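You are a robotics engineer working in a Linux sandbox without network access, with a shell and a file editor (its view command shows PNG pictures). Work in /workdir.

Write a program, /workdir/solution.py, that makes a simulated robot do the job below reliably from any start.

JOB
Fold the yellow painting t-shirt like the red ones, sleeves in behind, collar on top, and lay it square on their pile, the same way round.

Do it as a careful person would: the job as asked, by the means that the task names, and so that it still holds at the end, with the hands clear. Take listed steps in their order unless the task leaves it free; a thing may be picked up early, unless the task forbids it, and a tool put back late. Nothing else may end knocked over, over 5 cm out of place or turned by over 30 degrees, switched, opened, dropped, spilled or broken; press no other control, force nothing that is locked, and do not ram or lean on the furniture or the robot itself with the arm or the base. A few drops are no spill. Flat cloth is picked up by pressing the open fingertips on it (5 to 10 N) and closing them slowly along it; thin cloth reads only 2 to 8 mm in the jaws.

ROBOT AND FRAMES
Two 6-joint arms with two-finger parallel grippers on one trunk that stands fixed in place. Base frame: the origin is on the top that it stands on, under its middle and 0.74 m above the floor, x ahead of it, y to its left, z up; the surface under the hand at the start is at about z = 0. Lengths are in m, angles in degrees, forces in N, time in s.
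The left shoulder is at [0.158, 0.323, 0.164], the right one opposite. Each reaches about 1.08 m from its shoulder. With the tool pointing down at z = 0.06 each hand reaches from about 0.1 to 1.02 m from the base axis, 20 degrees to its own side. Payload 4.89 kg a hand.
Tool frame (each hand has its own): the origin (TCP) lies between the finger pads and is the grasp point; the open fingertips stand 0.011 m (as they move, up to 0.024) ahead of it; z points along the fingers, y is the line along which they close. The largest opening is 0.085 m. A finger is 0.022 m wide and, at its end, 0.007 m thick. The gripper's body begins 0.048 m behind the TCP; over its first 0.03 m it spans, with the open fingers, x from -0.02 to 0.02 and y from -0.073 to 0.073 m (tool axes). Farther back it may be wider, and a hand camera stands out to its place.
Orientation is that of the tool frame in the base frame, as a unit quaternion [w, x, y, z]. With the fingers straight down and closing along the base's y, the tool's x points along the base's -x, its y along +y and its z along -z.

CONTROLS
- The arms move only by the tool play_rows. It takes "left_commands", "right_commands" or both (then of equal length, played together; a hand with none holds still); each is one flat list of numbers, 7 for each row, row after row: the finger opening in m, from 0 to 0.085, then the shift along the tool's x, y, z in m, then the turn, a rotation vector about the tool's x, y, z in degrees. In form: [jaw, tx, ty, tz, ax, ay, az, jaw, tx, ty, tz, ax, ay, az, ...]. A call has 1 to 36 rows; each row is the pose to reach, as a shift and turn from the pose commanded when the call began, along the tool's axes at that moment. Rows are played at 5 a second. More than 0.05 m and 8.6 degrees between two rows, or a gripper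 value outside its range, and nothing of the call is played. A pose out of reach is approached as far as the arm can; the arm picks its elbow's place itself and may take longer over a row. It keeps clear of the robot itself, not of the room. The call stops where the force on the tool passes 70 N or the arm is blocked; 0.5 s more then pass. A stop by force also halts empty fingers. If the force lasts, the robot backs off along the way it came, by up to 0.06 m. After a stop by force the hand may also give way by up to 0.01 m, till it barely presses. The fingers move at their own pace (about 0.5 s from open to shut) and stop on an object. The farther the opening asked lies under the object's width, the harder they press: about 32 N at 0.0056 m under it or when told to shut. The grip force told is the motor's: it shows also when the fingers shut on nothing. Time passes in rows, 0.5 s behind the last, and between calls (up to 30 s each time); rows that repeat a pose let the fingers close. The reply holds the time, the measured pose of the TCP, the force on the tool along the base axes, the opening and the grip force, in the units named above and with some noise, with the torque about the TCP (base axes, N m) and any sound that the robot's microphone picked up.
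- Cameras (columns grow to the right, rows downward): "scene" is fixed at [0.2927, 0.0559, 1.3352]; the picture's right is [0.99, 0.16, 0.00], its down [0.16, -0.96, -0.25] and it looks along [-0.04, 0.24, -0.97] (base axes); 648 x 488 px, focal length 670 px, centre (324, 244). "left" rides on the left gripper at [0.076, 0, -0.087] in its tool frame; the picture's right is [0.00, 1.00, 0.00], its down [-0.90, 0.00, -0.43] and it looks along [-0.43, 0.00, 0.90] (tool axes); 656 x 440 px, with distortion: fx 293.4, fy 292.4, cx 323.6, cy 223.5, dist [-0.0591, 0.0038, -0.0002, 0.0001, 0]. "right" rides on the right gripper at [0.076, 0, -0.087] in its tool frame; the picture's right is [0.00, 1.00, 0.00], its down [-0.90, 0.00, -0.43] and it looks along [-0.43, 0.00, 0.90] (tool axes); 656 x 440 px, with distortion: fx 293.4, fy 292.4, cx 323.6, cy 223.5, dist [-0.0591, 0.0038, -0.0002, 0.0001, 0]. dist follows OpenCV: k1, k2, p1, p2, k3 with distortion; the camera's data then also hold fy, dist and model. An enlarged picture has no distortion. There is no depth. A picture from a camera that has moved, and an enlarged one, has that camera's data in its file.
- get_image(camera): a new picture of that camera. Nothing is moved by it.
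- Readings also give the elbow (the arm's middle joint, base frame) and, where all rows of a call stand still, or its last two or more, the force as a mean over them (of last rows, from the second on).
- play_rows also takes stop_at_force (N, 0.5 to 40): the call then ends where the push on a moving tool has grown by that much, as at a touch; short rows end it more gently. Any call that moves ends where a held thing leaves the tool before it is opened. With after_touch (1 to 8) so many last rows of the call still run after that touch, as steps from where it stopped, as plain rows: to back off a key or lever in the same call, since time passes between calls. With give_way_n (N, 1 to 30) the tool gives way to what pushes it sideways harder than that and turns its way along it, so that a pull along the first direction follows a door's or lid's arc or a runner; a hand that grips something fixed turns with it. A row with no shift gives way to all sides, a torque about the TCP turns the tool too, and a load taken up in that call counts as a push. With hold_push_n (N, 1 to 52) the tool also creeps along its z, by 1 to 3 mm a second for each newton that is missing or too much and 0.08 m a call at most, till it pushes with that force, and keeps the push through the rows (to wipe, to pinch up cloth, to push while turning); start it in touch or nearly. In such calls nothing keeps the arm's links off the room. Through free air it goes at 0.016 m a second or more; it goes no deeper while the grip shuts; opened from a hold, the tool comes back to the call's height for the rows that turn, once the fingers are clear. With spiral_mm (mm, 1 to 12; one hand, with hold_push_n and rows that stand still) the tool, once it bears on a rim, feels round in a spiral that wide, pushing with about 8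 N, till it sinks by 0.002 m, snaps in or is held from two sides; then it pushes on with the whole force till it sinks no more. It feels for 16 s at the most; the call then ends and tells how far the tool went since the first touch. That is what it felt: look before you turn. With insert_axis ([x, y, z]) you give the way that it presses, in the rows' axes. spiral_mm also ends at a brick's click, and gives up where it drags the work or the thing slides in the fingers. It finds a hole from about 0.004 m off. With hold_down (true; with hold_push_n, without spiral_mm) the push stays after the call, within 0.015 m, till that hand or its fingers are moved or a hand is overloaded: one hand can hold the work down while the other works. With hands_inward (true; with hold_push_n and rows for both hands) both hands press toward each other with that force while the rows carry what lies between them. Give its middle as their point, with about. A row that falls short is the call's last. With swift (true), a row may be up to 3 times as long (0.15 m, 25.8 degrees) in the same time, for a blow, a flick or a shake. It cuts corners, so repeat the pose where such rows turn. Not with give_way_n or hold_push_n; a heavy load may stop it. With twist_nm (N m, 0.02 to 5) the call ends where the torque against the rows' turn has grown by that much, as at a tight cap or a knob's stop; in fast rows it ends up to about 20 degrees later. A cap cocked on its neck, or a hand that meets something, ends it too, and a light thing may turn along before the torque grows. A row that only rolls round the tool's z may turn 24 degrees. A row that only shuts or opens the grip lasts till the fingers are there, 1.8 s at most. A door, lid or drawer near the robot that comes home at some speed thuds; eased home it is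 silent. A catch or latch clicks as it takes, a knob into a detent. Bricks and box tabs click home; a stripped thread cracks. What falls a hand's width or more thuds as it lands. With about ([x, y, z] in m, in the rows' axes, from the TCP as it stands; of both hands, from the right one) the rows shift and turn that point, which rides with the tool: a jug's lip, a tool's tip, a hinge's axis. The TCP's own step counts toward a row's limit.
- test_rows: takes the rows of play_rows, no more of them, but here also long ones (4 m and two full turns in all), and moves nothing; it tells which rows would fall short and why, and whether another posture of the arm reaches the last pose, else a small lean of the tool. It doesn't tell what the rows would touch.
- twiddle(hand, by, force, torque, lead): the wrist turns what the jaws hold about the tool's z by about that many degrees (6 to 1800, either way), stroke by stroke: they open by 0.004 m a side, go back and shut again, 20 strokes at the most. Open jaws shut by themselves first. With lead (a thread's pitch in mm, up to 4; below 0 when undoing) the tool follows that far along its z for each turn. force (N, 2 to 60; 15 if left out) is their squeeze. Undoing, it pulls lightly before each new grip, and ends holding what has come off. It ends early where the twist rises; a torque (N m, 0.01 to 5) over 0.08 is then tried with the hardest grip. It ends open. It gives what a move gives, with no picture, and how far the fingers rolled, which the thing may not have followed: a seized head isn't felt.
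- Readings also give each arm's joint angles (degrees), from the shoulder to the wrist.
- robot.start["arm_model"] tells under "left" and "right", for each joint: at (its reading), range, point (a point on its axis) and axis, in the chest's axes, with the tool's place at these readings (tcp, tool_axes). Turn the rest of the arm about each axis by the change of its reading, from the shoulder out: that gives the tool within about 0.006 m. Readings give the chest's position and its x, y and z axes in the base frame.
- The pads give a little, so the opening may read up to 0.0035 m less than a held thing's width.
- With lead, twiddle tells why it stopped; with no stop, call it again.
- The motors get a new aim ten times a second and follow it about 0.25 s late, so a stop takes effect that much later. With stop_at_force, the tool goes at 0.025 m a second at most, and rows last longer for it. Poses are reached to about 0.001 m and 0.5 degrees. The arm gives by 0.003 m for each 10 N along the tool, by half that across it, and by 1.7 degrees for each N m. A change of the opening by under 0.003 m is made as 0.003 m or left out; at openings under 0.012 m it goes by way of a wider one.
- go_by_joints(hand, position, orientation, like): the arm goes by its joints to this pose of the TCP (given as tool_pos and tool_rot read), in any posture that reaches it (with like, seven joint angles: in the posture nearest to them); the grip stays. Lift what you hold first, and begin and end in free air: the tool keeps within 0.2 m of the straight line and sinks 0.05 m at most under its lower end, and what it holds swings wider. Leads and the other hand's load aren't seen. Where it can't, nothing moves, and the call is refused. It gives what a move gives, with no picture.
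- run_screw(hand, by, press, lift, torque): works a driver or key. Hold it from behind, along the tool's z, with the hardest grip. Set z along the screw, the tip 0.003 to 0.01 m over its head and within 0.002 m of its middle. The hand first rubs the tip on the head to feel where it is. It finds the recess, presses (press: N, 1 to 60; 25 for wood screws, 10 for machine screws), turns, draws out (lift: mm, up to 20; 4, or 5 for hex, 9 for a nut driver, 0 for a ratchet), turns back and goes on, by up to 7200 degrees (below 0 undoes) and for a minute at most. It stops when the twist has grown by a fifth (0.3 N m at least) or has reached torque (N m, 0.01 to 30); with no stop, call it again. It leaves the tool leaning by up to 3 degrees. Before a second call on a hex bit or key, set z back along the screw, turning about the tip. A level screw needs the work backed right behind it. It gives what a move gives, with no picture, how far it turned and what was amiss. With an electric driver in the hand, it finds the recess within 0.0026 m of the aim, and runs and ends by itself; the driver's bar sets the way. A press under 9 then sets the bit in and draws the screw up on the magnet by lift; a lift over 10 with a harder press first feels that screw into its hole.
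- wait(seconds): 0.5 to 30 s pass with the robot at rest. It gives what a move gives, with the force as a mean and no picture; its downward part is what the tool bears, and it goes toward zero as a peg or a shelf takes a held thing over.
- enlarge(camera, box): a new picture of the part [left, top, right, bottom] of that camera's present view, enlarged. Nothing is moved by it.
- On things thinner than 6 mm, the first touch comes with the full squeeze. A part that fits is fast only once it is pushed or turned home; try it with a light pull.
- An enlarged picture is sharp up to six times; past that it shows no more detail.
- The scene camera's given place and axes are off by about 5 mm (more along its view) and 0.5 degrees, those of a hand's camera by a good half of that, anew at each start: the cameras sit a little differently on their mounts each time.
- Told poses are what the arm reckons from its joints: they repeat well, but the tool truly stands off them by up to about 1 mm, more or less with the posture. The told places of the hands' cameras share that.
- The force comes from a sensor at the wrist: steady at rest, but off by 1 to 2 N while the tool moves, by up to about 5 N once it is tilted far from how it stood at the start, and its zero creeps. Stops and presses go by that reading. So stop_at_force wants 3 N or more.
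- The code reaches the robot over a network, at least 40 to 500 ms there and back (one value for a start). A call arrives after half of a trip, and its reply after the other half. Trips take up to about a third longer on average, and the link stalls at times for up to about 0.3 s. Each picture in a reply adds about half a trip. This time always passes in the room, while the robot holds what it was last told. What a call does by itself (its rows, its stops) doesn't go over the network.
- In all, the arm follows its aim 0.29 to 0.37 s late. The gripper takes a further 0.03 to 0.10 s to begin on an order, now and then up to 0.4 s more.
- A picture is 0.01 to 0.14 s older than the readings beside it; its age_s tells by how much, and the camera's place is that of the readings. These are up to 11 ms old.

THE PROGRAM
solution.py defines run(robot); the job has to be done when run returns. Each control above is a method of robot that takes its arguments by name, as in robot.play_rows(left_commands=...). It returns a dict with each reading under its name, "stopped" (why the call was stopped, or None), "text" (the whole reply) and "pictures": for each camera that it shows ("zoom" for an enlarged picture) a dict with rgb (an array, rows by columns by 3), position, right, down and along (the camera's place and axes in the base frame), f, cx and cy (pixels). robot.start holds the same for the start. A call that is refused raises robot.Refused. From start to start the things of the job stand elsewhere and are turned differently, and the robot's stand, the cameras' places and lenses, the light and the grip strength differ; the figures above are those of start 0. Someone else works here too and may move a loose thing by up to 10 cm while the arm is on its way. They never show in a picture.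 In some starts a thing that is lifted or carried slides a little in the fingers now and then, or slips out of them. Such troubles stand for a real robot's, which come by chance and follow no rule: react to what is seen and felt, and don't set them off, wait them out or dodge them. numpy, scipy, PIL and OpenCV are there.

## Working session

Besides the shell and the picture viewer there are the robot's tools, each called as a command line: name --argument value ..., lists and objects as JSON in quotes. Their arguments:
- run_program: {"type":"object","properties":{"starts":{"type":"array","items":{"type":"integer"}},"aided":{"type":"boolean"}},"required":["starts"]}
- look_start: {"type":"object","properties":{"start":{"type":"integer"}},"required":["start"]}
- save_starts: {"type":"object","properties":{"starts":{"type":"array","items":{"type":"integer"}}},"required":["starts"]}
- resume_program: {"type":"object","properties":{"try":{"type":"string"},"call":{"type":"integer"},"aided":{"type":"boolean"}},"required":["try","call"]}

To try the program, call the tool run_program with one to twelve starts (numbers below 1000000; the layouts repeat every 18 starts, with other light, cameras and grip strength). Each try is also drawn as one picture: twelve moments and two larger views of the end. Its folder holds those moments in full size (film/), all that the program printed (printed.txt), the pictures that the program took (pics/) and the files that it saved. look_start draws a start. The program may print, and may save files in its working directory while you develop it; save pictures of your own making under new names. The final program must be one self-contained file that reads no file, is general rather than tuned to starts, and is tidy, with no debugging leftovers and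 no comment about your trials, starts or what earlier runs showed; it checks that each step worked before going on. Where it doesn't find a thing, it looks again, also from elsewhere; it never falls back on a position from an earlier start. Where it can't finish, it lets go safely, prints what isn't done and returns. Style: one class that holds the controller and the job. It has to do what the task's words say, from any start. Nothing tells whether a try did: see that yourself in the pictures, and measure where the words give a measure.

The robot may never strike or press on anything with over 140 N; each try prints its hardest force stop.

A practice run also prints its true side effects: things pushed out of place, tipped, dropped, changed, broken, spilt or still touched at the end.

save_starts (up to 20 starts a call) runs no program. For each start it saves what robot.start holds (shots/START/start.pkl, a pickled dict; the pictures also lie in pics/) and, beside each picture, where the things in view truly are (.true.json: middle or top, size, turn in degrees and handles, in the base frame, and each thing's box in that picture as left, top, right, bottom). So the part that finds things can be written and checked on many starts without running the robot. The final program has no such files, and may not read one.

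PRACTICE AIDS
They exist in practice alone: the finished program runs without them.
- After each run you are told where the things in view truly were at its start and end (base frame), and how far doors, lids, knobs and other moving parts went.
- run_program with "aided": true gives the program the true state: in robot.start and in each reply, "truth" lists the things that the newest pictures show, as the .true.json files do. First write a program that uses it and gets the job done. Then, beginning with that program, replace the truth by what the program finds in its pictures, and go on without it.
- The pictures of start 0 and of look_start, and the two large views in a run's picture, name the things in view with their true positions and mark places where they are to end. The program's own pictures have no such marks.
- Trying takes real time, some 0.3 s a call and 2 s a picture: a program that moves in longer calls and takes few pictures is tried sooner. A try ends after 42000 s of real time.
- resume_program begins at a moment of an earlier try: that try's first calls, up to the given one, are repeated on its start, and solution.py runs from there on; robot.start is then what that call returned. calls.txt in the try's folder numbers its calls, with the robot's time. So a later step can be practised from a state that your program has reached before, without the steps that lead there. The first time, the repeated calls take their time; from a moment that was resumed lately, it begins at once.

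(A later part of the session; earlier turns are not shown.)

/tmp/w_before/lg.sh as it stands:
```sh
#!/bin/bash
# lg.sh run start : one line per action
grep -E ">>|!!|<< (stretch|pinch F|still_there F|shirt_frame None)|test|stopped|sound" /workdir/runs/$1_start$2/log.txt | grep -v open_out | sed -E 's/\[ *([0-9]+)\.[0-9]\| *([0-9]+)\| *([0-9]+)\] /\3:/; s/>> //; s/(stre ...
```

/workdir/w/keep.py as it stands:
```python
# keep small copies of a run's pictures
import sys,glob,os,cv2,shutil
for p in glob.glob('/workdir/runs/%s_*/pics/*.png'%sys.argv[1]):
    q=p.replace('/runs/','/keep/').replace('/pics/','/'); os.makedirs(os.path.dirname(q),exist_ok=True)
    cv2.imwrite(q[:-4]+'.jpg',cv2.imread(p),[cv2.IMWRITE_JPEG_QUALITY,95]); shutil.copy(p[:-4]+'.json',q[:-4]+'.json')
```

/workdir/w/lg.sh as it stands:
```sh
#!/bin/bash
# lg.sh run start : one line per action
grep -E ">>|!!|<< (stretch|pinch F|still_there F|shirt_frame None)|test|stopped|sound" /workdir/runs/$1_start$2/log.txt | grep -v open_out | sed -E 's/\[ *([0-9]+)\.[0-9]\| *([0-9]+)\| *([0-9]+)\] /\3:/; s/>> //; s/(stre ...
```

run_program --starts '[144,145,146,147,148,149,150,151,152,153,154,155]' --aided true

```text
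start 144: the program ran to its end; ended at 296 s after 137 calls; force stops 0; side effects: none; picture: runs/032_start144/film.png
truly, at the start (base frame, m): painting t-shirt middle [0.231, 0.147, 0.026], its own corners (two of the hem, then the upper outer ends) [[0.212, 0.146, 0.001], [0.266, 0.107, 0.001], [0.301, 0.082, 0.005], [0.141, 0.188, 0.001]], the middle of its top edge [0.277, 0.042, 0.001], 24% lying open; folded red t-shirt middle [0.31, 0.433, 0.031], turned 85.0 degrees; folded red t-shirt middle [0.3, 0.435, 0.01], turned 83.0 degrees; teal box left side middle [0.382, 0.622, 0.002], turned to 0.0 degrees (shut 90.0, open 0.0); teal box left front ear middle [0.47, 0.622, 0.002], turned to -0.0 degrees (shut 90.0, open 0.0); teal box left back ear middle [0.297, 0.622, 0.002], turned to 0.0 degrees (shut 90.0, open 0.0); teal box left lid wing middle [0.213, 0.632, 0.002], turned to 0.0 degrees (shut 90.0, open 0.0); teal box middle [0.382, 0.745, 0.002], turned 90.0 degrees; teal box front wall middle [0.467, 0.745, 0.002], turned to -0.0 degrees (shut 90.0, open 0.0); teal box wall top middle [0.492, 0.745, 0.002], turned to -0.0 degrees (shut 90.0, open 0.0); teal box back wall middle [0.296, 0.745, 0.002], turned to -0.0 degrees (shut 90.0, open 0.0); teal box inner wall middle [0.517, 0.745, 0.002], turned to 0.0 degrees (shut 90.0, open 0.0)
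truly, at the end (base frame, m): painting t-shirt middle [0.324, 0.434, 0.056], its own corners (two of the hem, then the upper outer ends) [[0.222, 0.392, 0.05], [0.264, 0.491, 0.048], [0.258, 0.436, 0.05], [0.301, 0.475, 0.063]], the middle of its top edge [0.214, 0.437, 0.043], 27% lying open; folded red t-shirt middle [0.31, 0.433, 0.031], turned 85.0 degrees; folded red t-shirt middle [0.3, 0.435, 0.01], turned 83.0 degrees; teal box left side middle [0.382, 0.622, 0.002], turned to 0.0 degrees (shut 90.0, open 0.0); teal box left front ear middle [0.47, 0.622, 0.002], turned to -0.0 degrees (shut 90.0, open 0.0); teal box left back ear middle [0.297, 0.622, 0.002], turned to 0.0 degrees (shut 90.0, open 0.0); teal box left lid wing middle [0.213, 0.632, 0.002], turned to 0.0 degrees (shut 90.0, open 0.0); teal box middle [0.382, 0.745, 0.002], turned 90.0 degrees; teal box front wall middle [0.467, 0.745, 0.002], turned to -0.0 degrees (shut 90.0, open 0.0); teal box wall top middle [0.492, 0.745, 0.002], turned to -0.0 degrees (shut 90.0, open 0.0); teal box inner wall middle [0.517, 0.745, 0.002], turned to 0.0 degrees (shut 90.0, open 0.0); teal box back wall middle [0.296, 0.745, 0.002], turned to -0.0 degrees (shut 90.0, open 0.0); teal box lid middle [0.215, 0.745, 0.002], turned to -0.0 degrees (shut 90.0, open 0.0)
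truly, parts that move: teal box left side turns from 90 (shut) to 0 (open) degrees: 0 at the start, 0 to 0 on the way, 0 at the end; teal box left front ear turns from 90 (shut) to 0 (open) degrees: -0 at the start, -0 to -0 on the way, -0 at the end; teal box left back ear turns from 90 (shut) to 0 (open) degrees: 0 at the start, 0 to 0 on the way, 0 at the end; teal box left lid wing turns from 90 (shut) to 0 (open) degrees: 0 at the start, 0 to 0 on the way, 0 at the end; teal box front wall turns from 90 (shut) to 0 (open) degrees: -0 at the start, -0 to -0 on the way, -0 at the end; teal box wall top turns from 90 (shut) to 0 (open) degrees: -0 at the start, -0 to -0 on the way, -0 at the end; teal box back wall turns from 90 (shut) to 0 (open) degrees: -0 at the start, -0 to -0 on the way, -0 at the end; teal box inner wall turns from 90 (shut) to 0 (open) degrees: 0 at the start, 0 to 0 on the way, 0 at the end

start 145: the program ran to its end; ended at 99 s after 83 calls; force stops 0; side effects: none; picture: runs/032_start145/film.png
truly, at the start (base frame, m): painting t-shirt middle [0.223, 0.215, 0.026], its own corners (two of the hem, then the upper outer ends) [[0.209, 0.227, 0.001], [0.222, 0.161, 0.001], [0.231, 0.12, 0.005], [0.185, 0.306, 0.001]], the middle of its top edge [0.186, 0.106, 0.001], 24% lying open; folded red t-shirt middle [0.325, 0.494, 0.031], turned 61.0 degrees; folded red t-shirt middle [0.316, 0.491, 0.01], turned 58.0 degrees; teal box left front ear middle [0.42, 0.672, 0.002], turned to -0.0 degrees (shut 90.0, open 0.0); teal box left side middle [0.332, 0.672, 0.002], turned to 0.0 degrees (shut 90.0, open 0.0); teal box left back ear middle [0.247, 0.672, 0.002], turned to 0.0 degrees (shut 90.0, open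 0.0)
truly, at the end (base frame, m): painting t-shirt middle [0.296, 0.014, 0.008], its own corners (two of the hem, then the upper outer ends) [[0.452, -0.18, 0.009], [0.45, 0.088, 0.001], [0.236, 0.241, 0.006], [0.217, -0.146, 0.01]], the middle of its top edge [0.28, 0.06, 0.006], 65% lying open
truly, parts that move: teal box left front ear turns from 90 (shut) to 0 (open) degrees: -0 at the start, -0 to -0 on the way, -0 at the end; teal box left side turns from 90 (shut) to 0 (open) degrees: 0 at the start, 0 to 0 on the way, 0 at the end; teal box left back ear turns from 90 (shut) to 0 (open) degrees: 0 at the start, 0 to 0 on the way, 0 at the end; teal box left lid wing turns from 90 (shut) to 0 (open) degrees: 0 at the start, 0 to 0 on the way, 0 at the end; teal box front wall turns from 90 (shut) to 0 (open) degrees: -0 at the start, -0 to -0 on the way, -0 at the end; teal box wall top turns from 90 (shut) to 0 (open) degrees: -0 at the start, -0 to -0 on the way, -0 at the end; teal box inner wall turns from 90 (shut) to 0 (open) degrees: 0 at the start, 0 to 0 on the way, 0 at the end
Starting over: the arms find no way to spread the shirt.
stopped at first mishap

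start 146: the program ran to its end; ended at 205 s after 100 calls; force stops 0; side effects: none; picture: runs/032_start146/film.png
truly, at the start (base frame, m): painting t-shirt middle [0.33, 0.189, 0.026], its own corners (two of the hem, then the upper outer ends) [[0.316, 0.202, 0.001], [0.325, 0.135, 0.001], [0.33, 0.094, 0.005], [0.298, 0.282, 0.001]], the middle of its top edge [0.285, 0.083, 0.001], 24% lying open; teal box left front ear middle [0.47, 0.672, 0.002], turned to -0.0 degrees (shut 90.0, open 0.0); teal box left side middle [0.382, 0.672, 0.002], turned to 0.0 degrees (shut 90.0, open 0.0); teal box front wall middle [0.468, 0.795, 0.002], turned to -0.0 degrees (shut 90.0, open 0.0); teal box wall top middle [0.493, 0.795, 0.002], turned to -0.0 degrees (shut 90.0, open 0.0); teal box inner wall middle [0.517, 0.795, 0.002], turned to 0.0 degrees (shut 90.0, open 0.0); teal box middle [0.382, 0.795, 0.002], turned 90.0 degrees; teal box left back ear middle [0.297, 0.672, 0.002], turned to 0.0 degrees (shut 90.0, open 0.0); folded red t-shirt middle [0.321, 0.476, 0.031], turned 113.0 degrees; teal box back wall middle [0.296, 0.795, 0.002], turned to -0.0 degrees (shut 90.0, open 0.0); folded red t-shirt middle [0.314, 0.469, 0.01], turned 111.0 degrees; teal box left lid wing middle [0.213, 0.682, 0.002], turned to 0.0 degrees (shut 90.0, open 0.0); teal box right front ear middle [0.47, 0.918, 0.002], turned to -0.0 degrees (shut 90.0, open 0.0); teal box right side middle [0.382, 0.918, 0.002], turned to 0.0 degrees (shut 90.0, open 0.0)
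truly, at the end (base frame, m): painting t-shirt middle [0.434, 0.041, 0.015], its own corners (two of the hem, then the upper outer ends) [[0.568, 0.036, 0.005], [0.513, 0.065, 0.018], [0.472, 0.055, 0.004], [0.429, 0.087, 0.023]], the middle of its top edge [0.533, 0.047, 0.002], 24% lying open
truly, parts that move: teal box left front ear turns from 90 (shut) to 0 (open) degrees: -0 at the start, -0 to -0 on the way, -0 at the end; teal box left side turns from 90 (shut) to 0 (open) degrees: 0 at the start, 0 to 0 on the way, 0 at the end; teal box front wall turns from 90 (shut) to 0 (open) degrees: -0 at the start, -0 to -0 on the way, -0 at the end; teal box wall top turns from 90 (shut) to 0 (open) degrees: -0 at the start, -0 to -0 on the way, -0 at the end; teal box inner wall turns from 90 (shut) to 0 (open) degrees: 0 at the start, 0 to 0 on the way, 0 at the end; teal box left back ear turns from 90 (shut) to 0 (open) degrees: 0 at the start, 0 to 0 on the way, 0 at the end; teal box back wall turns from 90 (shut) to 0 (open) degrees: -0 at the start, -0 to -0 on the way, -0 at the end; teal box left lid wing turns from 90 (shut) to 0 (open) degrees: 0 at the start, 0 to 0 on the way, 0 at the end
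Starting over: the shirt is not folded neatly.
stopped at first mishap

start 147: the program ran to its end; ended at 294 s after 162 calls; force stops 0; side effects: none; picture: runs/032_start147/film.png
truly, at the start (base frame, m): painting t-shirt middle [0.266, -0.272, 0.026], its own corners (two of the hem, then the upper outer ends) [[0.284, -0.278, 0.001], [0.248, -0.221, 0.001], [0.224, -0.186, 0.005], [0.335, -0.342, 0.001]], the middle of its top edge [0.261, -0.157, 0.001], 24% lying open; folded red t-shirt middle [0.269, -0.588, 0.031], turned -88.0 degrees; folded red t-shirt middle [0.279, -0.584, 0.01], turned -91.0 degrees; teal box left lid wing middle [0.288, -0.782, 0.002], turned to 0.0 degrees (shut 90.0, open 0.0)
truly, at the end (base frame, m): painting t-shirt middle [0.242, -0.59, 0.057], its own corners (two of the hem, then the upper outer ends) [[0.342, -0.507, 0.066], [0.335, -0.627, 0.054], [0.28, -0.638, 0.062], [0.238, -0.592, 0.056]], the middle of its top edge [0.346, -0.593, 0.054], 25% lying open; folded red t-shirt middle [0.261, -0.583, 0.031], turned -86.0 degrees; folded red t-shirt middle [0.272, -0.576, 0.01], turned -86.0 degrees
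truly, parts that move: teal box left lid wing turns from 90 (shut) to 0 (open) degrees: 0 at the start, 0 to 0 on the way, 0 at the end; teal box left back ear turns from 90 (shut) to 0 (open) degrees: 0 at the start, 0 to 0 on the way, 0 at the end; teal box left side turns from 90 (shut) to 0 (open) degrees: 0 at the start, 0 to 0 on the way, 0 at the end; teal box lid flap turns from 90 (shut) to 0 (open) degrees: 0 at the start, 0 to 0 on the way, 0 at the end; teal box lid turns from 90 (shut) to 0 (open) degrees: -0 at the start, -0 to -0 on the way, -0 at the end; teal box back wall turns from 90 (shut) to 0 (open) degrees: -0 at the start, -0 to -0 on the way, -0 at the end; teal box right lid wing turns from 90 (shut) to 0 (open) degrees: 0 at the start, 0 to 0 on the way, 0 at the end; teal box right back ear turns from 90 (shut) to 0 (open) degrees: 0 at the start, 0 to 0 on the way, 0 at the end

start 148: the program ran to its end; ended at 249 s after 117 calls; force stops 0; side effects: none; picture: runs/032_start148/film.png
truly, at the start (base frame, m): painting t-shirt middle [0.312, 0.205, 0.026], its own corners (two of the hem, then the upper outer ends) [[0.295, 0.214, 0.001], [0.321, 0.152, 0.001], [0.338, 0.114, 0.005], [0.256, 0.286, 0.001]], the middle of its top edge [0.297, 0.091, 0.001], 24% lying open; teal box left front ear middle [0.47, 0.672, 0.002], turned to -0.0 degrees (shut 90.0, open 0.0); teal box left side middle [0.382, 0.672, 0.002], turned to 0.0 degrees (shut 90.0, open 0.0); teal box front wall middle [0.467, 0.795, 0.002], turned to -0.0 degrees (shut 90.0, open 0.0); teal box wall top middle [0.492, 0.795, 0.002], turned to -0.0 degrees (shut 90.0, open 0.0); teal box middle [0.382, 0.795, 0.002], turned 90.0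 degrees; teal box left back ear middle [0.297, 0.672, 0.002], turned to 0.0 degrees (shut 90.0, open 0.0); teal box inner wall middle [0.517, 0.795, 0.002], turned to 0.0 degrees (shut 90.0, open 0.0); folded red t-shirt middle [0.428, 0.465, 0.031], turned 93.0 degrees; teal box back wall middle [0.296, 0.795, 0.002], turned to -0.0 degrees (shut 90.0, open 0.0); folded red t-shirt middle [0.417, 0.459, 0.01], turned 90.0 degrees; teal box left lid wing middle [0.213, 0.682, 0.002], turned to 0.0 degrees (shut 90.0, open 0.0); teal box right front ear middle [0.47, 0.918, 0.002], turned to -0.0 degrees (shut 90.0, open 0.0); teal box right side middle [0.382, 0.918, 0.002], turned to 0.0 degrees (shut 90.0, open 0.0); teal box lid middle [0.215, 0.795, 0.002], turned to -0.0 degrees (shut 90.0, open 0.0); teal box right back ear middle [0.297, 0.918, 0.002], turned to 0.0 degrees (shut 90.0, open 0.0)
truly, at the end (base frame, m): painting t-shirt middle [0.448, 0.469, 0.054], its own corners (two of the hem, then the upper outer ends) [[0.331, 0.396, 0.051], [0.34, 0.486, 0.046], [0.426, 0.409, 0.055], [0.437, 0.539, 0.054]], the middle of its top edge [0.341, 0.459, 0.052], 26% lying open; folded red t-shirt middle [0.428, 0.465, 0.031], turned 93.0 degrees; folded red t-shirt middle [0.417, 0.459, 0.01], turned 90.0 degrees; teal box left side middle [0.382, 0.672, 0.002], turned to 0.0 degrees (shut 90.0, open 0.0); teal box left front ear middle [0.47, 0.672, 0.002], turned to -0.0 degrees (shut 90.0, open 0.0); teal box left back ear middle [0.297, 0.672, 0.002], turned to 0.0 degrees (shut 90.0, open 0.0); teal box left lid wing middle [0.213, 0.682, 0.002], turned to 0.0 degrees (shut 90.0, open 0.0); teal box middle [0.382, 0.795, 0.002], turned 90.0 degrees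; teal box front wall middle [0.467, 0.795, 0.002], turned to -0.0 degrees (shut 90.0, open 0.0); teal box wall top middle [0.492, 0.795, 0.002], turned to -0.0 degrees (shut 90.0, open 0.0); teal box inner wall middle [0.517, 0.795, 0.002], turned to 0.0 degrees (shut 90.0, open 0.0)
truly, parts that move: teal box left front ear turns from 90 (shut) to 0 (open) degrees: -0 at the start, -0 to -0 on the way, -0 at the end; teal box left side turns from 90 (shut) to 0 (open) degrees: 0 at the start, 0 to 0 on the way, 0 at the end; teal box front wall turns from 90 (shut) to 0 (open) degrees: -0 at the start, -0 to -0 on the way, -0 at the end; teal box wall top turns from 90 (shut) to 0 (open) degrees: -0 at the start, -0 to -0 on the way, -0 at the end; teal box left back ear turns from 90 (shut) to 0 (open) degrees: 0 at the start, 0 to 0 on the way, 0 at the end; teal box inner wall turns from 90 (shut) to 0 (open) degrees: 0 at the start, 0 to 0 on the way, 0 at the end; teal box back wall turns from 90 (shut) to 0 (open) degrees: -0 at the start, -0 to -0 on the way, -0 at the end; teal box left lid wing turns from 90 (shut) to 0 (open) degrees: 0 at the start, 0 to 0 on the way, 0 at the end

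start 149: the program ran to its end; ended at 228 s after 114 calls; force stops 0; side effects: shirts was pushed out of place; picture: runs/032_start149/film.png
truly, at the start (base frame, m): painting t-shirt middle [0.312, 0.192, 0.026], its own corners (two of the hem, then the upper outer ends) [[0.293, 0.194, 0.001], [0.34, 0.146, 0.001], [0.37, 0.117, 0.005], [0.23, 0.247, 0.001]], the middle of its top edge [0.341, 0.08, 0.001], 24% lying open; folded red t-shirt middle [0.292, 0.461, 0.031], turned 93.0 degrees; folded red t-shirt middle [0.282, 0.456, 0.01], turned 90.0 degrees; teal box left side middle [0.382, 0.672, 0.002], turned to 0.0 degrees (shut 90.0, open 0.0); teal box left back ear middle [0.297, 0.672, 0.002], turned to 0.0 degrees (shut 90.0, open 0.0); teal box left front ear middle [0.47, 0.672, 0.002], turned to -0.0 degrees (shut 90.0, open 0.0); teal box left lid wing middle [0.213, 0.682, 0.002], turned to 0.0 degrees (shut 90.0, open 0.0); teal box middle [0.382, 0.795, 0.002], turned 90.0 degrees; teal box back wall middle [0.296, 0.795, 0.002], turned to -0.0 degrees (shut 90.0, open 0.0); teal box front wall middle [0.468, 0.795, 0.002], turned to -0.0 degrees (shut 90.0, open 0.0); teal box wall top middle [0.493, 0.795, 0.002], turned to -0.0 degrees (shut 90.0, open 0.0); teal box lid middle [0.216, 0.795, 0.002], turned to -0.0 degrees (shut 90.0, open 0.0); teal box inner wall middle [0.517, 0.795, 0.002], turned to 0.0 degrees (shut 90.0, open 0.0)
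truly, at the end (base frame, m): painting t-shirt middle [0.458, 0.014, 0.014], its own corners (two of the hem, then the upper outer ends) [[0.58, -0.013, 0.007], [0.571, 0.035, 0.001], [0.489, -0.027, 0.006], [0.483, 0.066, 0.016]], the middle of its top edge [0.556, 0.015, 0.002], 26% lying open
truly, parts that move: teal box left side turns from 90 (shut) to 0 (open) degrees: 0 at the start, 0 to 0 on the way, 0 at the end; teal box left back ear turns from 90 (shut) to 0 (open) degrees: 0 at the start, 0 to 0 on the way, 0 at the end; teal box left front ear turns from 90 (shut) to 0 (open) degrees: -0 at the start, -0 to -0 on the way, -0 at the end; teal box left lid wing turns from 90 (shut) to 0 (open) degrees: 0 at the start, 0 to 0 on the way, 0 at the end; teal box back wall turns from 90 (shut) to 0 (open) degrees: -0 at the start, -0 to -0 on the way, -0 at the end; teal box front wall turns from 90 (shut) to 0 (open) degrees: -0 at the start, -0 to -0 on the way, -0 at the end; teal box wall top turns from 90 (shut) to 0 (open) degrees: -0 at the start, -0 to -0 on the way, -0 at the end; teal box lid turns from 90 (shut) to 0 (open) degrees: -0 at the start, -0 to -0 on the way, -0 at the end
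Starting over: the shirt is not folded neatly.
stopped at first mishap

start 150: the program ran to its end; ended at 238 s after 123 calls; force stops 0; side effects: none; picture: runs/032_start150/film.png
truly, at the start (base frame, m): painting t-shirt middle [0.236, 0.192, 0.026], its own corners (two of the hem, then the upper outer ends) [[0.219, 0.2, 0.001], [0.249, 0.141, 0.001], [0.269, 0.103, 0.005], [0.174, 0.27, 0.001]], the middle of its top edge [0.229, 0.078, 0.001], 24% lying open; folded red t-shirt middle [0.297, 0.518, 0.031], turned 111.0 degrees; folded red t-shirt middle [0.289, 0.51, 0.01], turned 109.0 degrees; teal box left side middle [0.382, 0.672, 0.002], turned to 0.0 degrees (shut 90.0, open 0.0); teal box left front ear middle [0.47, 0.672, 0.002], turned to -0.0 degrees (shut 90.0, open 0.0); teal box left back ear middle [0.297, 0.672, 0.002], turned to 0.0 degrees (shut 90.0, open 0.0); teal box left lid wing middle [0.213, 0.682, 0.002], turned to 0.0 degrees (shut 90.0, open 0.0); teal box middle [0.382, 0.795, 0.002], turned 90.0 degrees
truly, at the end (base frame, m): painting t-shirt middle [0.322, 0.487, 0.057], its own corners (two of the hem, then the upper outer ends) [[0.285, 0.34, 0.047], [0.22, 0.527, 0.06], [0.257, 0.488, 0.063], [0.281, 0.517, 0.05]], the middle of its top edge [0.221, 0.461, 0.044], 29% lying open; folded red t-shirt middle [0.326, 0.482, 0.031], turned 114.0 degrees; folded red t-shirt middle [0.319, 0.478, 0.01], turned 113.0 degrees; teal box left side middle [0.382, 0.672, 0.002], turned to 0.0 degrees (shut 90.0, open 0.0); teal box left back ear middle [0.297, 0.672, 0.002], turned to 0.0 degrees (shut 90.0, open 0.0); teal box left front ear middle [0.47, 0.672, 0.002], turned to -0.0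 degrees (shut 90.0, open 0.0); teal box left lid wing middle [0.213, 0.682, 0.002], turned to 0.0 degrees (shut 90.0, open 0.0); teal box middle [0.382, 0.795, 0.002], turned 90.0 degrees; teal box back wall middle [0.296, 0.795, 0.002], turned to -0.0 degrees (shut 90.0, open 0.0); teal box front wall middle [0.468, 0.795, 0.002], turned to -0.0 degrees (shut 90.0, open 0.0)
truly, parts that move: teal box left side turns from 90 (shut) to 0 (open) degrees: 0 at the start, 0 to 0 on the way, 0 at the end; teal box left front ear turns from 90 (shut) to 0 (open) degrees: -0 at the start, -0 to -0 on the way, -0 at the end; teal box left back ear turns from 90 (shut) to 0 (open) degrees: 0 at the start, 0 to 0 on the way, 0 at the end; teal box left lid wing turns from 90 (shut) to 0 (open) degrees: 0 at the start, 0 to 0 on the way, 0 at the end; teal box back wall turns from 90 (shut) to 0 (open) degrees: -0 at the start, -0 to -0 on the way, -0 at the end; teal box front wall turns from 90 (shut) to 0 (open) degrees: -0 at the start, -0 to -0 on the way, -0 at the end; teal box lid turns from 90 (shut) to 0 (open) degrees: -0 at the start, -0 to -0 on the way, -0 at the end; teal box wall top turns from 90 (shut) to 0 (open) degrees: -0 at the start, -0 to -0 on the way, -0 at the end
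Starting over: the shirt does not lie square on the pile.
stopped at first mishap

start 151: the program ran to its end; ended at 286 s after 154 calls; force stops 0; side effects: none; picture: runs/032_start151/film.png
truly, at the start (base frame, m): painting t-shirt middle [0.275, -0.308, 0.026], its own corners (two of the hem, then the upper outer ends) [[0.293, -0.313, 0.001], [0.256, -0.258, 0.001], [0.233, -0.223, 0.005], [0.345, -0.378, 0.001]], the middle of its top edge [0.269, -0.193, 0.001], 24% lying open; folded red t-shirt middle [0.255, -0.633, 0.031], turned -67.0 degrees; folded red t-shirt middle [0.263, -0.626, 0.01], turned -69.0 degrees; teal box left lid wing middle [0.288, -0.782, 0.002], turned to 0.0 degrees (shut 90.0, open 0.0); box leaflet middle [0.529, -0.935, 0.133], turned -90.0 degrees
truly, at the end (base frame, m): painting t-shirt middle [0.258, -0.658, 0.057], its own corners (two of the hem, then the upper outer ends) [[0.322, -0.568, 0.046], [0.394, -0.648, 0.05], [0.264, -0.678, 0.051], [0.258, -0.627, 0.053]], the middle of its top edge [0.338, -0.603, 0.055], 26% lying open; folded red t-shirt middle [0.269, -0.641, 0.031], turned -58.0 degrees; folded red t-shirt middle [0.27, -0.643, 0.01], turned -62.0 degrees
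truly, parts that move: teal box left lid wing turns from 90 (shut) to 0 (open) degrees: 0 at the start, 0 to 0 on the way, 0 at the end; teal box lid turns from 90 (shut) to 0 (open) degrees: -0 at the start, -0 to -0 on the way, 0 at the end; teal box lid flap turns from 90 (shut) to 0 (open) degrees: 0 at the start, 0 to 0 on the way, 0 at the end; teal box left back ear turns from 90 (shut) to 0 (open) degrees: 0 at the start, 0 to 0 on the way, -0 at the end; teal box left side turns from 90 (shut) to 0 (open) degrees: 0 at the start, 0 to 0 on the way, -0 at the end; teal box left front ear turns from 90 (shut) to 0 (open) degrees: -0 at the start, -0 to -0 on the way, -0 at the end; teal box back wall turns from 90 (shut) to 0 (open) degrees: -0 at the start, -0 to -0 on the way, -0 at the end; teal box front wall turns from 90 (shut) to 0 (open) degrees: -0 at the start, -0 to -0 on the way, -0 at the end

start 152: the program ran to its end; ended at 217 s after 103 calls; force stops 0; side effects: none; picture: runs/032_start152/film.png
truly, at the start (base frame, m): painting t-shirt middle [0.301, 0.173, 0.026], its own corners (two of the hem, then the upper outer ends) [[0.283, 0.178, 0.001], [0.32, 0.123, 0.001], [0.344, 0.088, 0.005], [0.231, 0.242, 0.001]], the middle of its top edge [0.308, 0.058, 0.001], 24% lying open; teal box left front ear middle [0.47, 0.672, 0.002], turned to -0.0 degrees (shut 90.0, open 0.0); teal box left side middle [0.382, 0.672, 0.002], turned to 0.0 degrees (shut 90.0, open 0.0); folded red t-shirt middle [0.392, 0.479, 0.031], turned 92.0 degrees; teal box front wall middle [0.468, 0.795, 0.002], turned to -0.0 degrees (shut 90.0, open 0.0); teal box wall top middle [0.493, 0.795, 0.002], turned to -0.0 degrees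 (shut 90.0, open 0.0); folded red t-shirt middle [0.382, 0.474, 0.01], turned 89.0 degrees; teal box left back ear middle [0.297, 0.672, 0.002], turned to 0.0 degrees (shut 90.0, open 0.0); teal box inner wall middle [0.517, 0.795, 0.002], turned to 0.0 degrees (shut 90.0, open 0.0); teal box middle [0.382, 0.795, 0.002], turned 90.0 degrees; teal box back wall middle [0.296, 0.795, 0.002], turned to -0.0 degrees (shut 90.0, open 0.0); teal box left lid wing middle [0.213, 0.682, 0.002], turned to 0.0 degrees (shut 90.0, open 0.0)
truly, at the end (base frame, m): painting t-shirt middle [0.446, 0.012, 0.015], its own corners (two of the hem, then the upper outer ends) [[0.566, -0.007, 0.002], [0.561, 0.04, 0.002], [0.486, 0.0, 0.007], [0.44, 0.058, 0.017]], the middle of its top edge [0.543, 0.017, 0.002], 25% lying open
truly, parts that move: teal box left front ear turns from 90 (shut) to 0 (open) degrees: -0 at the start, -0 to -0 on the way, -0 at the end; teal box left side turns from 90 (shut) to 0 (open) degrees: 0 at the start, 0 to 0 on the way, 0 at the end; teal box front wall turns from 90 (shut) to 0 (open) degrees: -0 at the start, -0 to -0 on the way, -0 at the end; teal box wall top turns from 90 (shut) to 0 (open) degrees: -0 at the start, -0 to -0 on the way, -0 at the end; teal box left back ear turns from 90 (shut) to 0 (open) degrees: 0 at the start, 0 to 0 on the way, 0 at the end; teal box inner wall turns from 90 (shut) to 0 (open) degrees: 0 at the start, 0 to 0 on the way, 0 at the end; teal box back wall turns from 90 (shut) to 0 (open) degrees: -0 at the start, -0 to -0 on the way, -0 at the end; teal box left lid wing turns from 90 (shut) to 0 (open) degrees: 0 at the start, 0 to 0 on the way, 0 at the end
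Starting over: the shirt is not folded neatly.
stopped at first mishap

start 153: the program ran to its end; ended at 229 s after 103 calls; force stops 0; side effects: none; picture: runs/032_start153/film.png
truly, at the start (base frame, m): painting t-shirt middle [0.335, 0.201, 0.026], its own corners (two of the hem, then the upper outer ends) [[0.319, 0.21, 0.001], [0.343, 0.148, 0.001], [0.359, 0.109, 0.005], [0.282, 0.284, 0.001]], the middle of its top edge [0.318, 0.087, 0.001], 24% lying open; teal box left front ear middle [0.47, 0.672, 0.002], turned to -0.0 degrees (shut 90.0, open 0.0); teal box left side middle [0.382, 0.672, 0.002], turned to 0.0 degrees (shut 90.0, open 0.0); folded red t-shirt middle [0.336, 0.504, 0.031], turned 109.0 degrees; folded red t-shirt middle [0.327, 0.494, 0.01], turned 106.0 degrees; teal box left back ear middle [0.297, 0.672, 0.002], turned to 0.0 degrees (shut 90.0, open 0.0); teal box front wall middle [0.468, 0.795, 0.002], turned to -0.0 degrees (shut 90.0, open 0.0); teal box wall top middle [0.493, 0.795, 0.002], turned to -0.0 degrees (shut 90.0, open 0.0); teal box inner wall middle [0.517, 0.795, 0.002], turned to 0.0 degrees (shut 90.0, open 0.0); teal box middle [0.382, 0.795, 0.002], turned 90.0 degrees; teal box back wall middle [0.296, 0.795, 0.002], turned to -0.0 degrees (shut 90.0, open 0.0); teal box right front ear middle [0.47, 0.918, 0.002], turned to -0.0 degrees (shut 90.0, open 0.0); teal box right side middle [0.382, 0.918, 0.002], turned to 0.0 degrees (shut 90.0, open 0.0); teal box right back ear middle [0.297, 0.918, 0.002], turned to 0.0 degrees (shut 90.0, open 0.0)
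truly, at the end (base frame, m): painting t-shirt middle [0.365, 0.019, 0.005], its own corners (two of the hem, then the upper outer ends) [[0.183, -0.164, 0.007], [0.409, -0.155, 0.002], [0.582, 0.062, -0.041], [0.169, 0.156, 0.007]], the middle of its top edge [0.398, 0.194, 0.002], 87% lying open; folded red t-shirt middle [0.327, 0.494, 0.01], turned 106.0 degrees; folded red t-shirt middle [0.336, 0.504, 0.031], turned 109.0 degrees
truly, parts that move: teal box left front ear turns from 90 (shut) to 0 (open) degrees: -0 at the start, -0 to -0 on the way, -0 at the end; teal box left side turns from 90 (shut) to 0 (open) degrees: 0 at the start, 0 to 0 on the way, 0 at the end; teal box left back ear turns from 90 (shut) to 0 (open) degrees: 0 at the start, 0 to 0 on the way, 0 at the end; teal box front wall turns from 90 (shut) to 0 (open) degrees: -0 at the start, -0 to -0 on the way, -0 at the end; teal box wall top turns from 90 (shut) to 0 (open) degrees: -0 at the start, -0 to -0 on the way, -0 at the end; teal box inner wall turns from 90 (shut) to 0 (open) degrees: 0 at the start, 0 to 0 on the way, 0 at the end; teal box back wall turns from 90 (shut) to 0 (open) degrees: -0 at the start, -0 to -0 on the way, -0 at the end; teal box right front ear turns from 90 (shut) to 0 (open) degrees: -0 at the start, -0 to -0 on the way, -0 at the end
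stopped at first mishap

start 154: the program ran to its end; ended at 209 s after 99 calls; force stops 0; side effects: none; picture: runs/032_start154/film.png
truly, at the start (base frame, m): painting t-shirt middle [0.182, 0.187, 0.026], its own corners (two of the hem, then the upper outer ends) [[0.165, 0.195, 0.001], [0.192, 0.134, 0.001], [0.21, 0.096, 0.005], [0.124, 0.267, 0.001]], the middle of its top edge [0.17, 0.072, 0.001], 24% lying open; folded red t-shirt middle [0.313, 0.511, 0.031], turned 66.0 degrees; teal box left front ear middle [0.42, 0.672, 0.002], turned to -0.0 degrees (shut 90.0, open 0.0); folded red t-shirt middle [0.303, 0.506, 0.01], turned 63.0 degrees; teal box left side middle [0.332, 0.672, 0.002], turned to 0.0 degrees (shut 90.0, open 0.0); teal box left back ear middle [0.247, 0.672, 0.002], turned to 0.0 degrees (shut 90.0, open 0.0); teal box front wall middle [0.418, 0.795, 0.002], turned to -0.0 degrees (shut 90.0, open 0.0); teal box wall top middle [0.443, 0.795, 0.002], turned to -0.0 degrees (shut 90.0, open 0.0); teal box inner wall middle [0.467, 0.795, 0.002], turned to 0.0 degrees (shut 90.0, open 0.0); teal box middle [0.332, 0.795, 0.002], turned 90.0 degrees; teal box left lid wing middle [0.163, 0.682, 0.002], turned to 0.0 degrees (shut 90.0, open 0.0); teal box back wall middle [0.246, 0.795, 0.002], turned to -0.0 degrees (shut 90.0, open 0.0); teal box lid middle [0.166, 0.795, 0.002], turned to -0.0 degrees (shut 90.0, open 0.0); teal box right front ear middle [0.42, 0.918, 0.002], turned to -0.0 degrees (shut 90.0, open 0.0); teal box right side middle [0.332, 0.918, 0.002], turned to 0.0 degrees (shut 90.0, open 0.0)
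truly, at the end (base frame, m): painting t-shirt middle [0.433, -0.007, 0.014], its own corners (two of the hem, then the upper outer ends) [[0.526, -0.02, 0.007], [0.539, 0.055, 0.021], [0.414, -0.058, 0.016], [0.485, 0.038, 0.012]], the middle of its top edge [0.535, 0.028, -0.011], 24% lying open; folded red t-shirt middle [0.313, 0.511, 0.031], turned 66.0 degrees; folded red t-shirt middle [0.303, 0.506, 0.01], turned 63.0 degrees; teal box left side middle [0.332, 0.672, 0.002], turned to 0.0 degrees (shut 90.0, open 0.0); teal box left front ear middle [0.42, 0.672, 0.002], turned to -0.0 degrees (shut 90.0, open 0.0); teal box left back ear middle [0.247, 0.672, 0.002], turned to 0.0 degrees (shut 90.0, open 0.0); teal box left lid wing middle [0.163, 0.682, 0.002], turned to 0.0 degrees (shut 90.0, open 0.0); teal box middle [0.332, 0.795, 0.002], turned 90.0 degrees; teal box front wall middle [0.418, 0.795, 0.002], turned to -0.0 degrees (shut 90.0, open 0.0); teal box wall top middle [0.443, 0.795, 0.002], turned to -0.0 degrees (shut 90.0, open 0.0); teal box inner wall middle [0.467, 0.795, 0.002], turned to 0.0 degrees (shut 90.0, open 0.0); teal box back wall middle [0.246, 0.795, 0.002], turned to -0.0 degrees (shut 90.0, open 0.0)
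truly, parts that move: teal box left front ear turns from 90 (shut) to 0 (open) degrees: -0 at the start, -0 to -0 on the way, -0 at the end; teal box left side turns from 90 (shut) to 0 (open) degrees: 0 at the start, 0 to 0 on the way, 0 at the end; teal box left back ear turns from 90 (shut) to 0 (open) degrees: 0 at the start, 0 to 0 on the way, 0 at the end; teal box front wall turns from 90 (shut) to 0 (open) degrees: -0 at the start, -0 to -0 on the way, -0 at the end; teal box wall top turns from 90 (shut) to 0 (open) degrees: -0 at the start, -0 to -0 on the way, -0 at the end; teal box inner wall turns from 90 (shut) to 0 (open) degrees: 0 at the start, 0 to 0 on the way, 0 at the end; teal box left lid wing turns from 90 (shut) to 0 (open) degrees: 0 at the start, 0 to 0 on the way, 0 at the end; teal box back wall turns from 90 (shut) to 0 (open) degrees: -0 at the start, -0 to -0 on the way, -0 at the end
Starting over: the pile stands where two hands cannot lay the shirt on it.
stopped at first mishap

start 155: the program ran to its end; ended at 268 s after 145 calls; force stops 0; side effects: none; picture: runs/032_start155/film.png
truly, at the start (base frame, m): painting t-shirt middle [0.286, -0.419, 0.026], its own corners (two of the hem, then the upper outer ends) [[0.305, -0.421, 0.001], [0.259, -0.373, 0.001], [0.229, -0.343, 0.005], [0.367, -0.476, 0.001]], the middle of its top edge [0.259, -0.307, 0.001], 24% lying open; folded red t-shirt middle [0.239, -0.676, 0.031], turned -62.0 degrees; folded red t-shirt middle [0.245, -0.671, 0.01], turned -64.0 degrees
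truly, at the end (base frame, m): painting t-shirt middle [0.231, -0.682, 0.056], its own corners (two of the hem, then the upper outer ends) [[0.282, -0.567, 0.052], [0.342, -0.658, 0.048], [0.236, -0.694, 0.056], [0.252, -0.696, 0.05]], the middle of its top edge [0.324, -0.634, 0.046], 26% lying open; folded red t-shirt middle [0.238, -0.67, 0.031], turned -57.0 degrees; folded red t-shirt middle [0.241, -0.669, 0.01], turned -62.0 degrees
truly, parts that move: teal box left lid wing turns from 90 (shut) to 0 (open) degrees: 0 at the start, 0 to 0 on the way, 0 at the end; teal box left back ear turns from 90 (shut) to 0 (open) degrees: 0 at the start, 0 to 0 on the way, 0 at the end; teal box left side turns from 90 (shut) to 0 (open) degrees: 0 at the start, 0 to 0 on the way, 0 at the end; teal box lid turns from 90 (shut) to 0 (open) degrees: -0 at the start, -0 to -0 on the way, -0 at the end; teal box lid flap turns from 90 (shut) to 0 (open) degrees: 0 at the start, 0 to 0 on the way, 0 at the end; teal box back wall turns from 90 (shut) to 0 (open) degrees: -0 at the start, -0 to -0 on the way, -0 at the end; teal box left front ear turns from 90 (shut) to 0 (open) degrees: -0 at the start, -0 to -0 on the way, -0 at the end; teal box front wall turns from 90 (shut) to 0 (open) degrees: -0 at the start, -0 to -0 on the way, -0 at the end
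```

```bash
cd /workdir/w; python3 keep.py 032 >/dev/null 2>&1; for s in 144 145 146 147 148 149 150 151 152 153 154 155; do echo -n "$s "; ./lg.sh 032 $s 110 | sed -E 's/[0-9]+:test[^;]*;/t/g; s/[0-9]+://g; s/stretch //g' | tr '\n' ' ' | cut -c1-420; echo; done; grep cwd /workdir/runs/032_start144/log.txt; python3 g5.py 032:{144,146,147,148,149,150,151,152,154,155} | cut -c1-170
```

```text
144 variant (0.014, 0.047, 0.012);trail;spread;0.413;spread;0.413;lay_by_hem;0.284;fold_side;fold_side;fold_up;stack;fetch_pile;slide;stack;fetch_pile;check_stack;return_pile;slide;return_pile; [295.7|2571|137] r 

145 variant (0.022, 0.054, 0.018);trail;spread;0.413;spread;0.389;spread;t short by 0.011 m;t short by 0.011 m;t short by 0.011 m;t short by 0.011 m;t short by 0.011 m;t short by 0.011 m;t short by 0.011 m;t short by 0.011 m;t short by 0.011 m;t short by 0.011 m;t short by 0.011 m;t short by 0.011 m;t short by 0.011 m;t short by 0.011 m;t short by 0.011 m;t short by 0.011 m;t short by 0.011 m;t short by 0.011 m;t short b

146 variant (0.022, 0.054, 0.018);trail;spread;0.413;spread;0.413;lay_by_hem;0.283;fold_side;fold_side;fold_up;stack;fetch_pile;!! stack the shirt is not folded neatly; [204.5|1995|100] ! 

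147 variant (0.014, 0.047, 0.012);trail;spread;0.432;spread;0.413;lay_by_hem;0.284;fold_side;fold_side;t ;t ;t ;t ;t ;t ;t ;t ;fold_up;t short by 0.005 m ;t short by 0.09 m and 44.0 ;stack;fetch_pile;slide;stack;fetch_pile;t short by 0.005 m an;t short by 0.005 m an;check_stack;return_pile;slide;return_pile;slide;return_pile; [293.5|2489|162] r 

148 variant (0.022, 0.054, 0.018);trail;spread;0.432;spread;0.413;lay_by_hem;0.282;fold_side;fold_side;fold_up;stack;fetch_pile;check_stack;return_pile; [248.5|2451|117] r 

149 variant (0.014, 0.047, 0.012);trail;spread;0.432;spread;0.432;lay_by_hem;0.284;fold_side;fold_side;fold_up;stack;fetch_pile;slide;stack;fetch_pile;!! stack the shirt is not folded neatly; [227.2|2133|114] ! 

150 variant (0.014, 0.047, 0.012);trail;spread;0.432;spread;0.393;lay_by_hem;0.284;fold_side;fold_side;fold_up;stack;fetch_pile;slide;stack;fetch_pile;check_stack;!! check_stack the shirt does not lie square on the pile; [237.7|2360|123] ! 

151 variant (0.014, 0.047, 0.012);trail;spread;0.432;spread;rows 4 l[0.214 0.211 0.026] F[0.2, -0.3, 2.0] w0.05 r[ 0.485 -0.062  0.025] F[-0.1, -0.4, 2.0] w0.0405 stop;0.393;lay_by_hem;0.283;fold_side;fold_side;fold_up;t short by 0.092 m and 44.0 ;stack;fetch_pile;slide;stack;fetch_pile;t short by 0.015 m an;t short by 0.015 m an;rows 4 l[0.428 0.065 0.029] F[0.0, -0.3, 4.4] w0.0473 r[ 0.428 -0.053  0.029] F[0.5, -0.2, 5

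152 variant (0.022, 0.054, 0.018);trail;spread;0.432;spread;0.413;lay_by_hem;0.275;fold_side;fold_side;fold_up;stack;fetch_pile;!! stack the shirt is not folded neatly; [216.6|2169|103] ! 

153 variant (0.014, 0.047, 0.012);trail;spread;0.413;trail;spread;rows 4 l[0.41  0.088 0.025] F[-0.6, 0.2, 1.9] w0.0403 r[ 0.339 -0.266  0.029] F[-0.9, 0.1, 4.0] w0.04 stopp;0.421;trail;spread;0.413;lay_by_hem;0.284; [229.2|2520|103] r 

154 variant (0.022, 0.054, 0.018);trail;spread;0.413;spread;0.432;lay_by_hem;0.273;fold_side;fold_side;fold_up;stack;fetch_pile;!! fetch_pile the pile stands where two hands cannot lay the shirt on it;!! stack the pile stands where two hands cannot lay the shirt on it; [208.4|2200| 99] ! 

155 variant (0.022, 0.054, 0.018);trail;rows 4 r[ 0.381 -0.482  0.026] F[-0.1, -0.1, 1.2] w0.0399 stopped in row 4 (right hand): the force on the t;spread;0.432;spread;0.413;lay_by_hem;0.283;fold_side;fold_side;t short by 0.015 m;t short by 0.015 m;t short by 0.015 m;t short by 0.015 m;t short by 0.015 m;t short by 0.015 m;t short by 0.015 m;t short by 0.015 m;fold_up;t short by 0.009 m and 4.0 d;t short by 0.092 m and;s

[  0.0|   0|  0] cwd /workdir/runs/032_start144
032:144 table [[-0.012, -0.001], [-0.003, -0.007]] gaps 0.0048 out 0.015
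032:144 pile [  0.32    0.389 359.067] [[-0.014, -0.001], [0.005, 0.01]] with red [[-0.014, -0.001], [0.005, 0.01]] True out 0.039
032:146 table [[-0.001, -0.008], [-0.002, -0.008]] gaps 0.0055 out 0.016
032:147 table [[-0.013, -0.006], [-0.003, -0.003]] gaps 0.0049 out 0.015
032:147 pile [  0.366  -0.388 159.469] [[-0.02, 0.002], [0.013, 0.004]] with red [[-0.016, 0.002], [0.013, 0.004]] True out 0.044
032:148 table [[-0.005, -0.007], [-0.002, -0.008]] gaps 0.0032 out 0.014
032:148 pile [0.422 0.467 2.992] [[-0.019, 0.002], [0.01, -0.003]] with red [[-0.016, 0.002], [0.01, -0.003]] True out 0.034
032:149 table [[-0.011, -0.005], [-0.001, -0.005]] gaps 0.0035 out 0.016
032:150 table [[-0.017, -0.003], [-0.005, -0.004]] gaps 0.0047 out 0.015
032:150 pile [ 0.32  0.48 24.55] [[-0.001, 0.017], [-0.007, 0.027]] with red [[-0.001, 0.017], [-0.007, 0.027]] True out 0.021
032:151 table [[-0.018, -0.007], [0.009, -0.01]] gaps 0.0035 out 0.013
032:151 pile [  0.512  -0.352 223.331] [[-0.016, -0.011], [0.011, 0.013]] with red [[-0.016, -0.01], [0.011, 0.013]] True out 0.010
032:152 table [[-0.01, -0.008], [0.002, -0.008]] gaps 0.0033 out 0.016
032:154 table [[-0.016, -0.071], [0.004, 0.005]] gaps 0.0382 out 0.008
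032:155 table [[-0.014, -0.006], [0.004, -0.008]] gaps 0.0030 out 0.012
032:155 pile [  0.481  -0.366 219.35 ] [[-0.014, -0.005], [0.003, 0.005]] with red [[-0.014, -0.005], [0.004, 0.005]] True out 0.052
```

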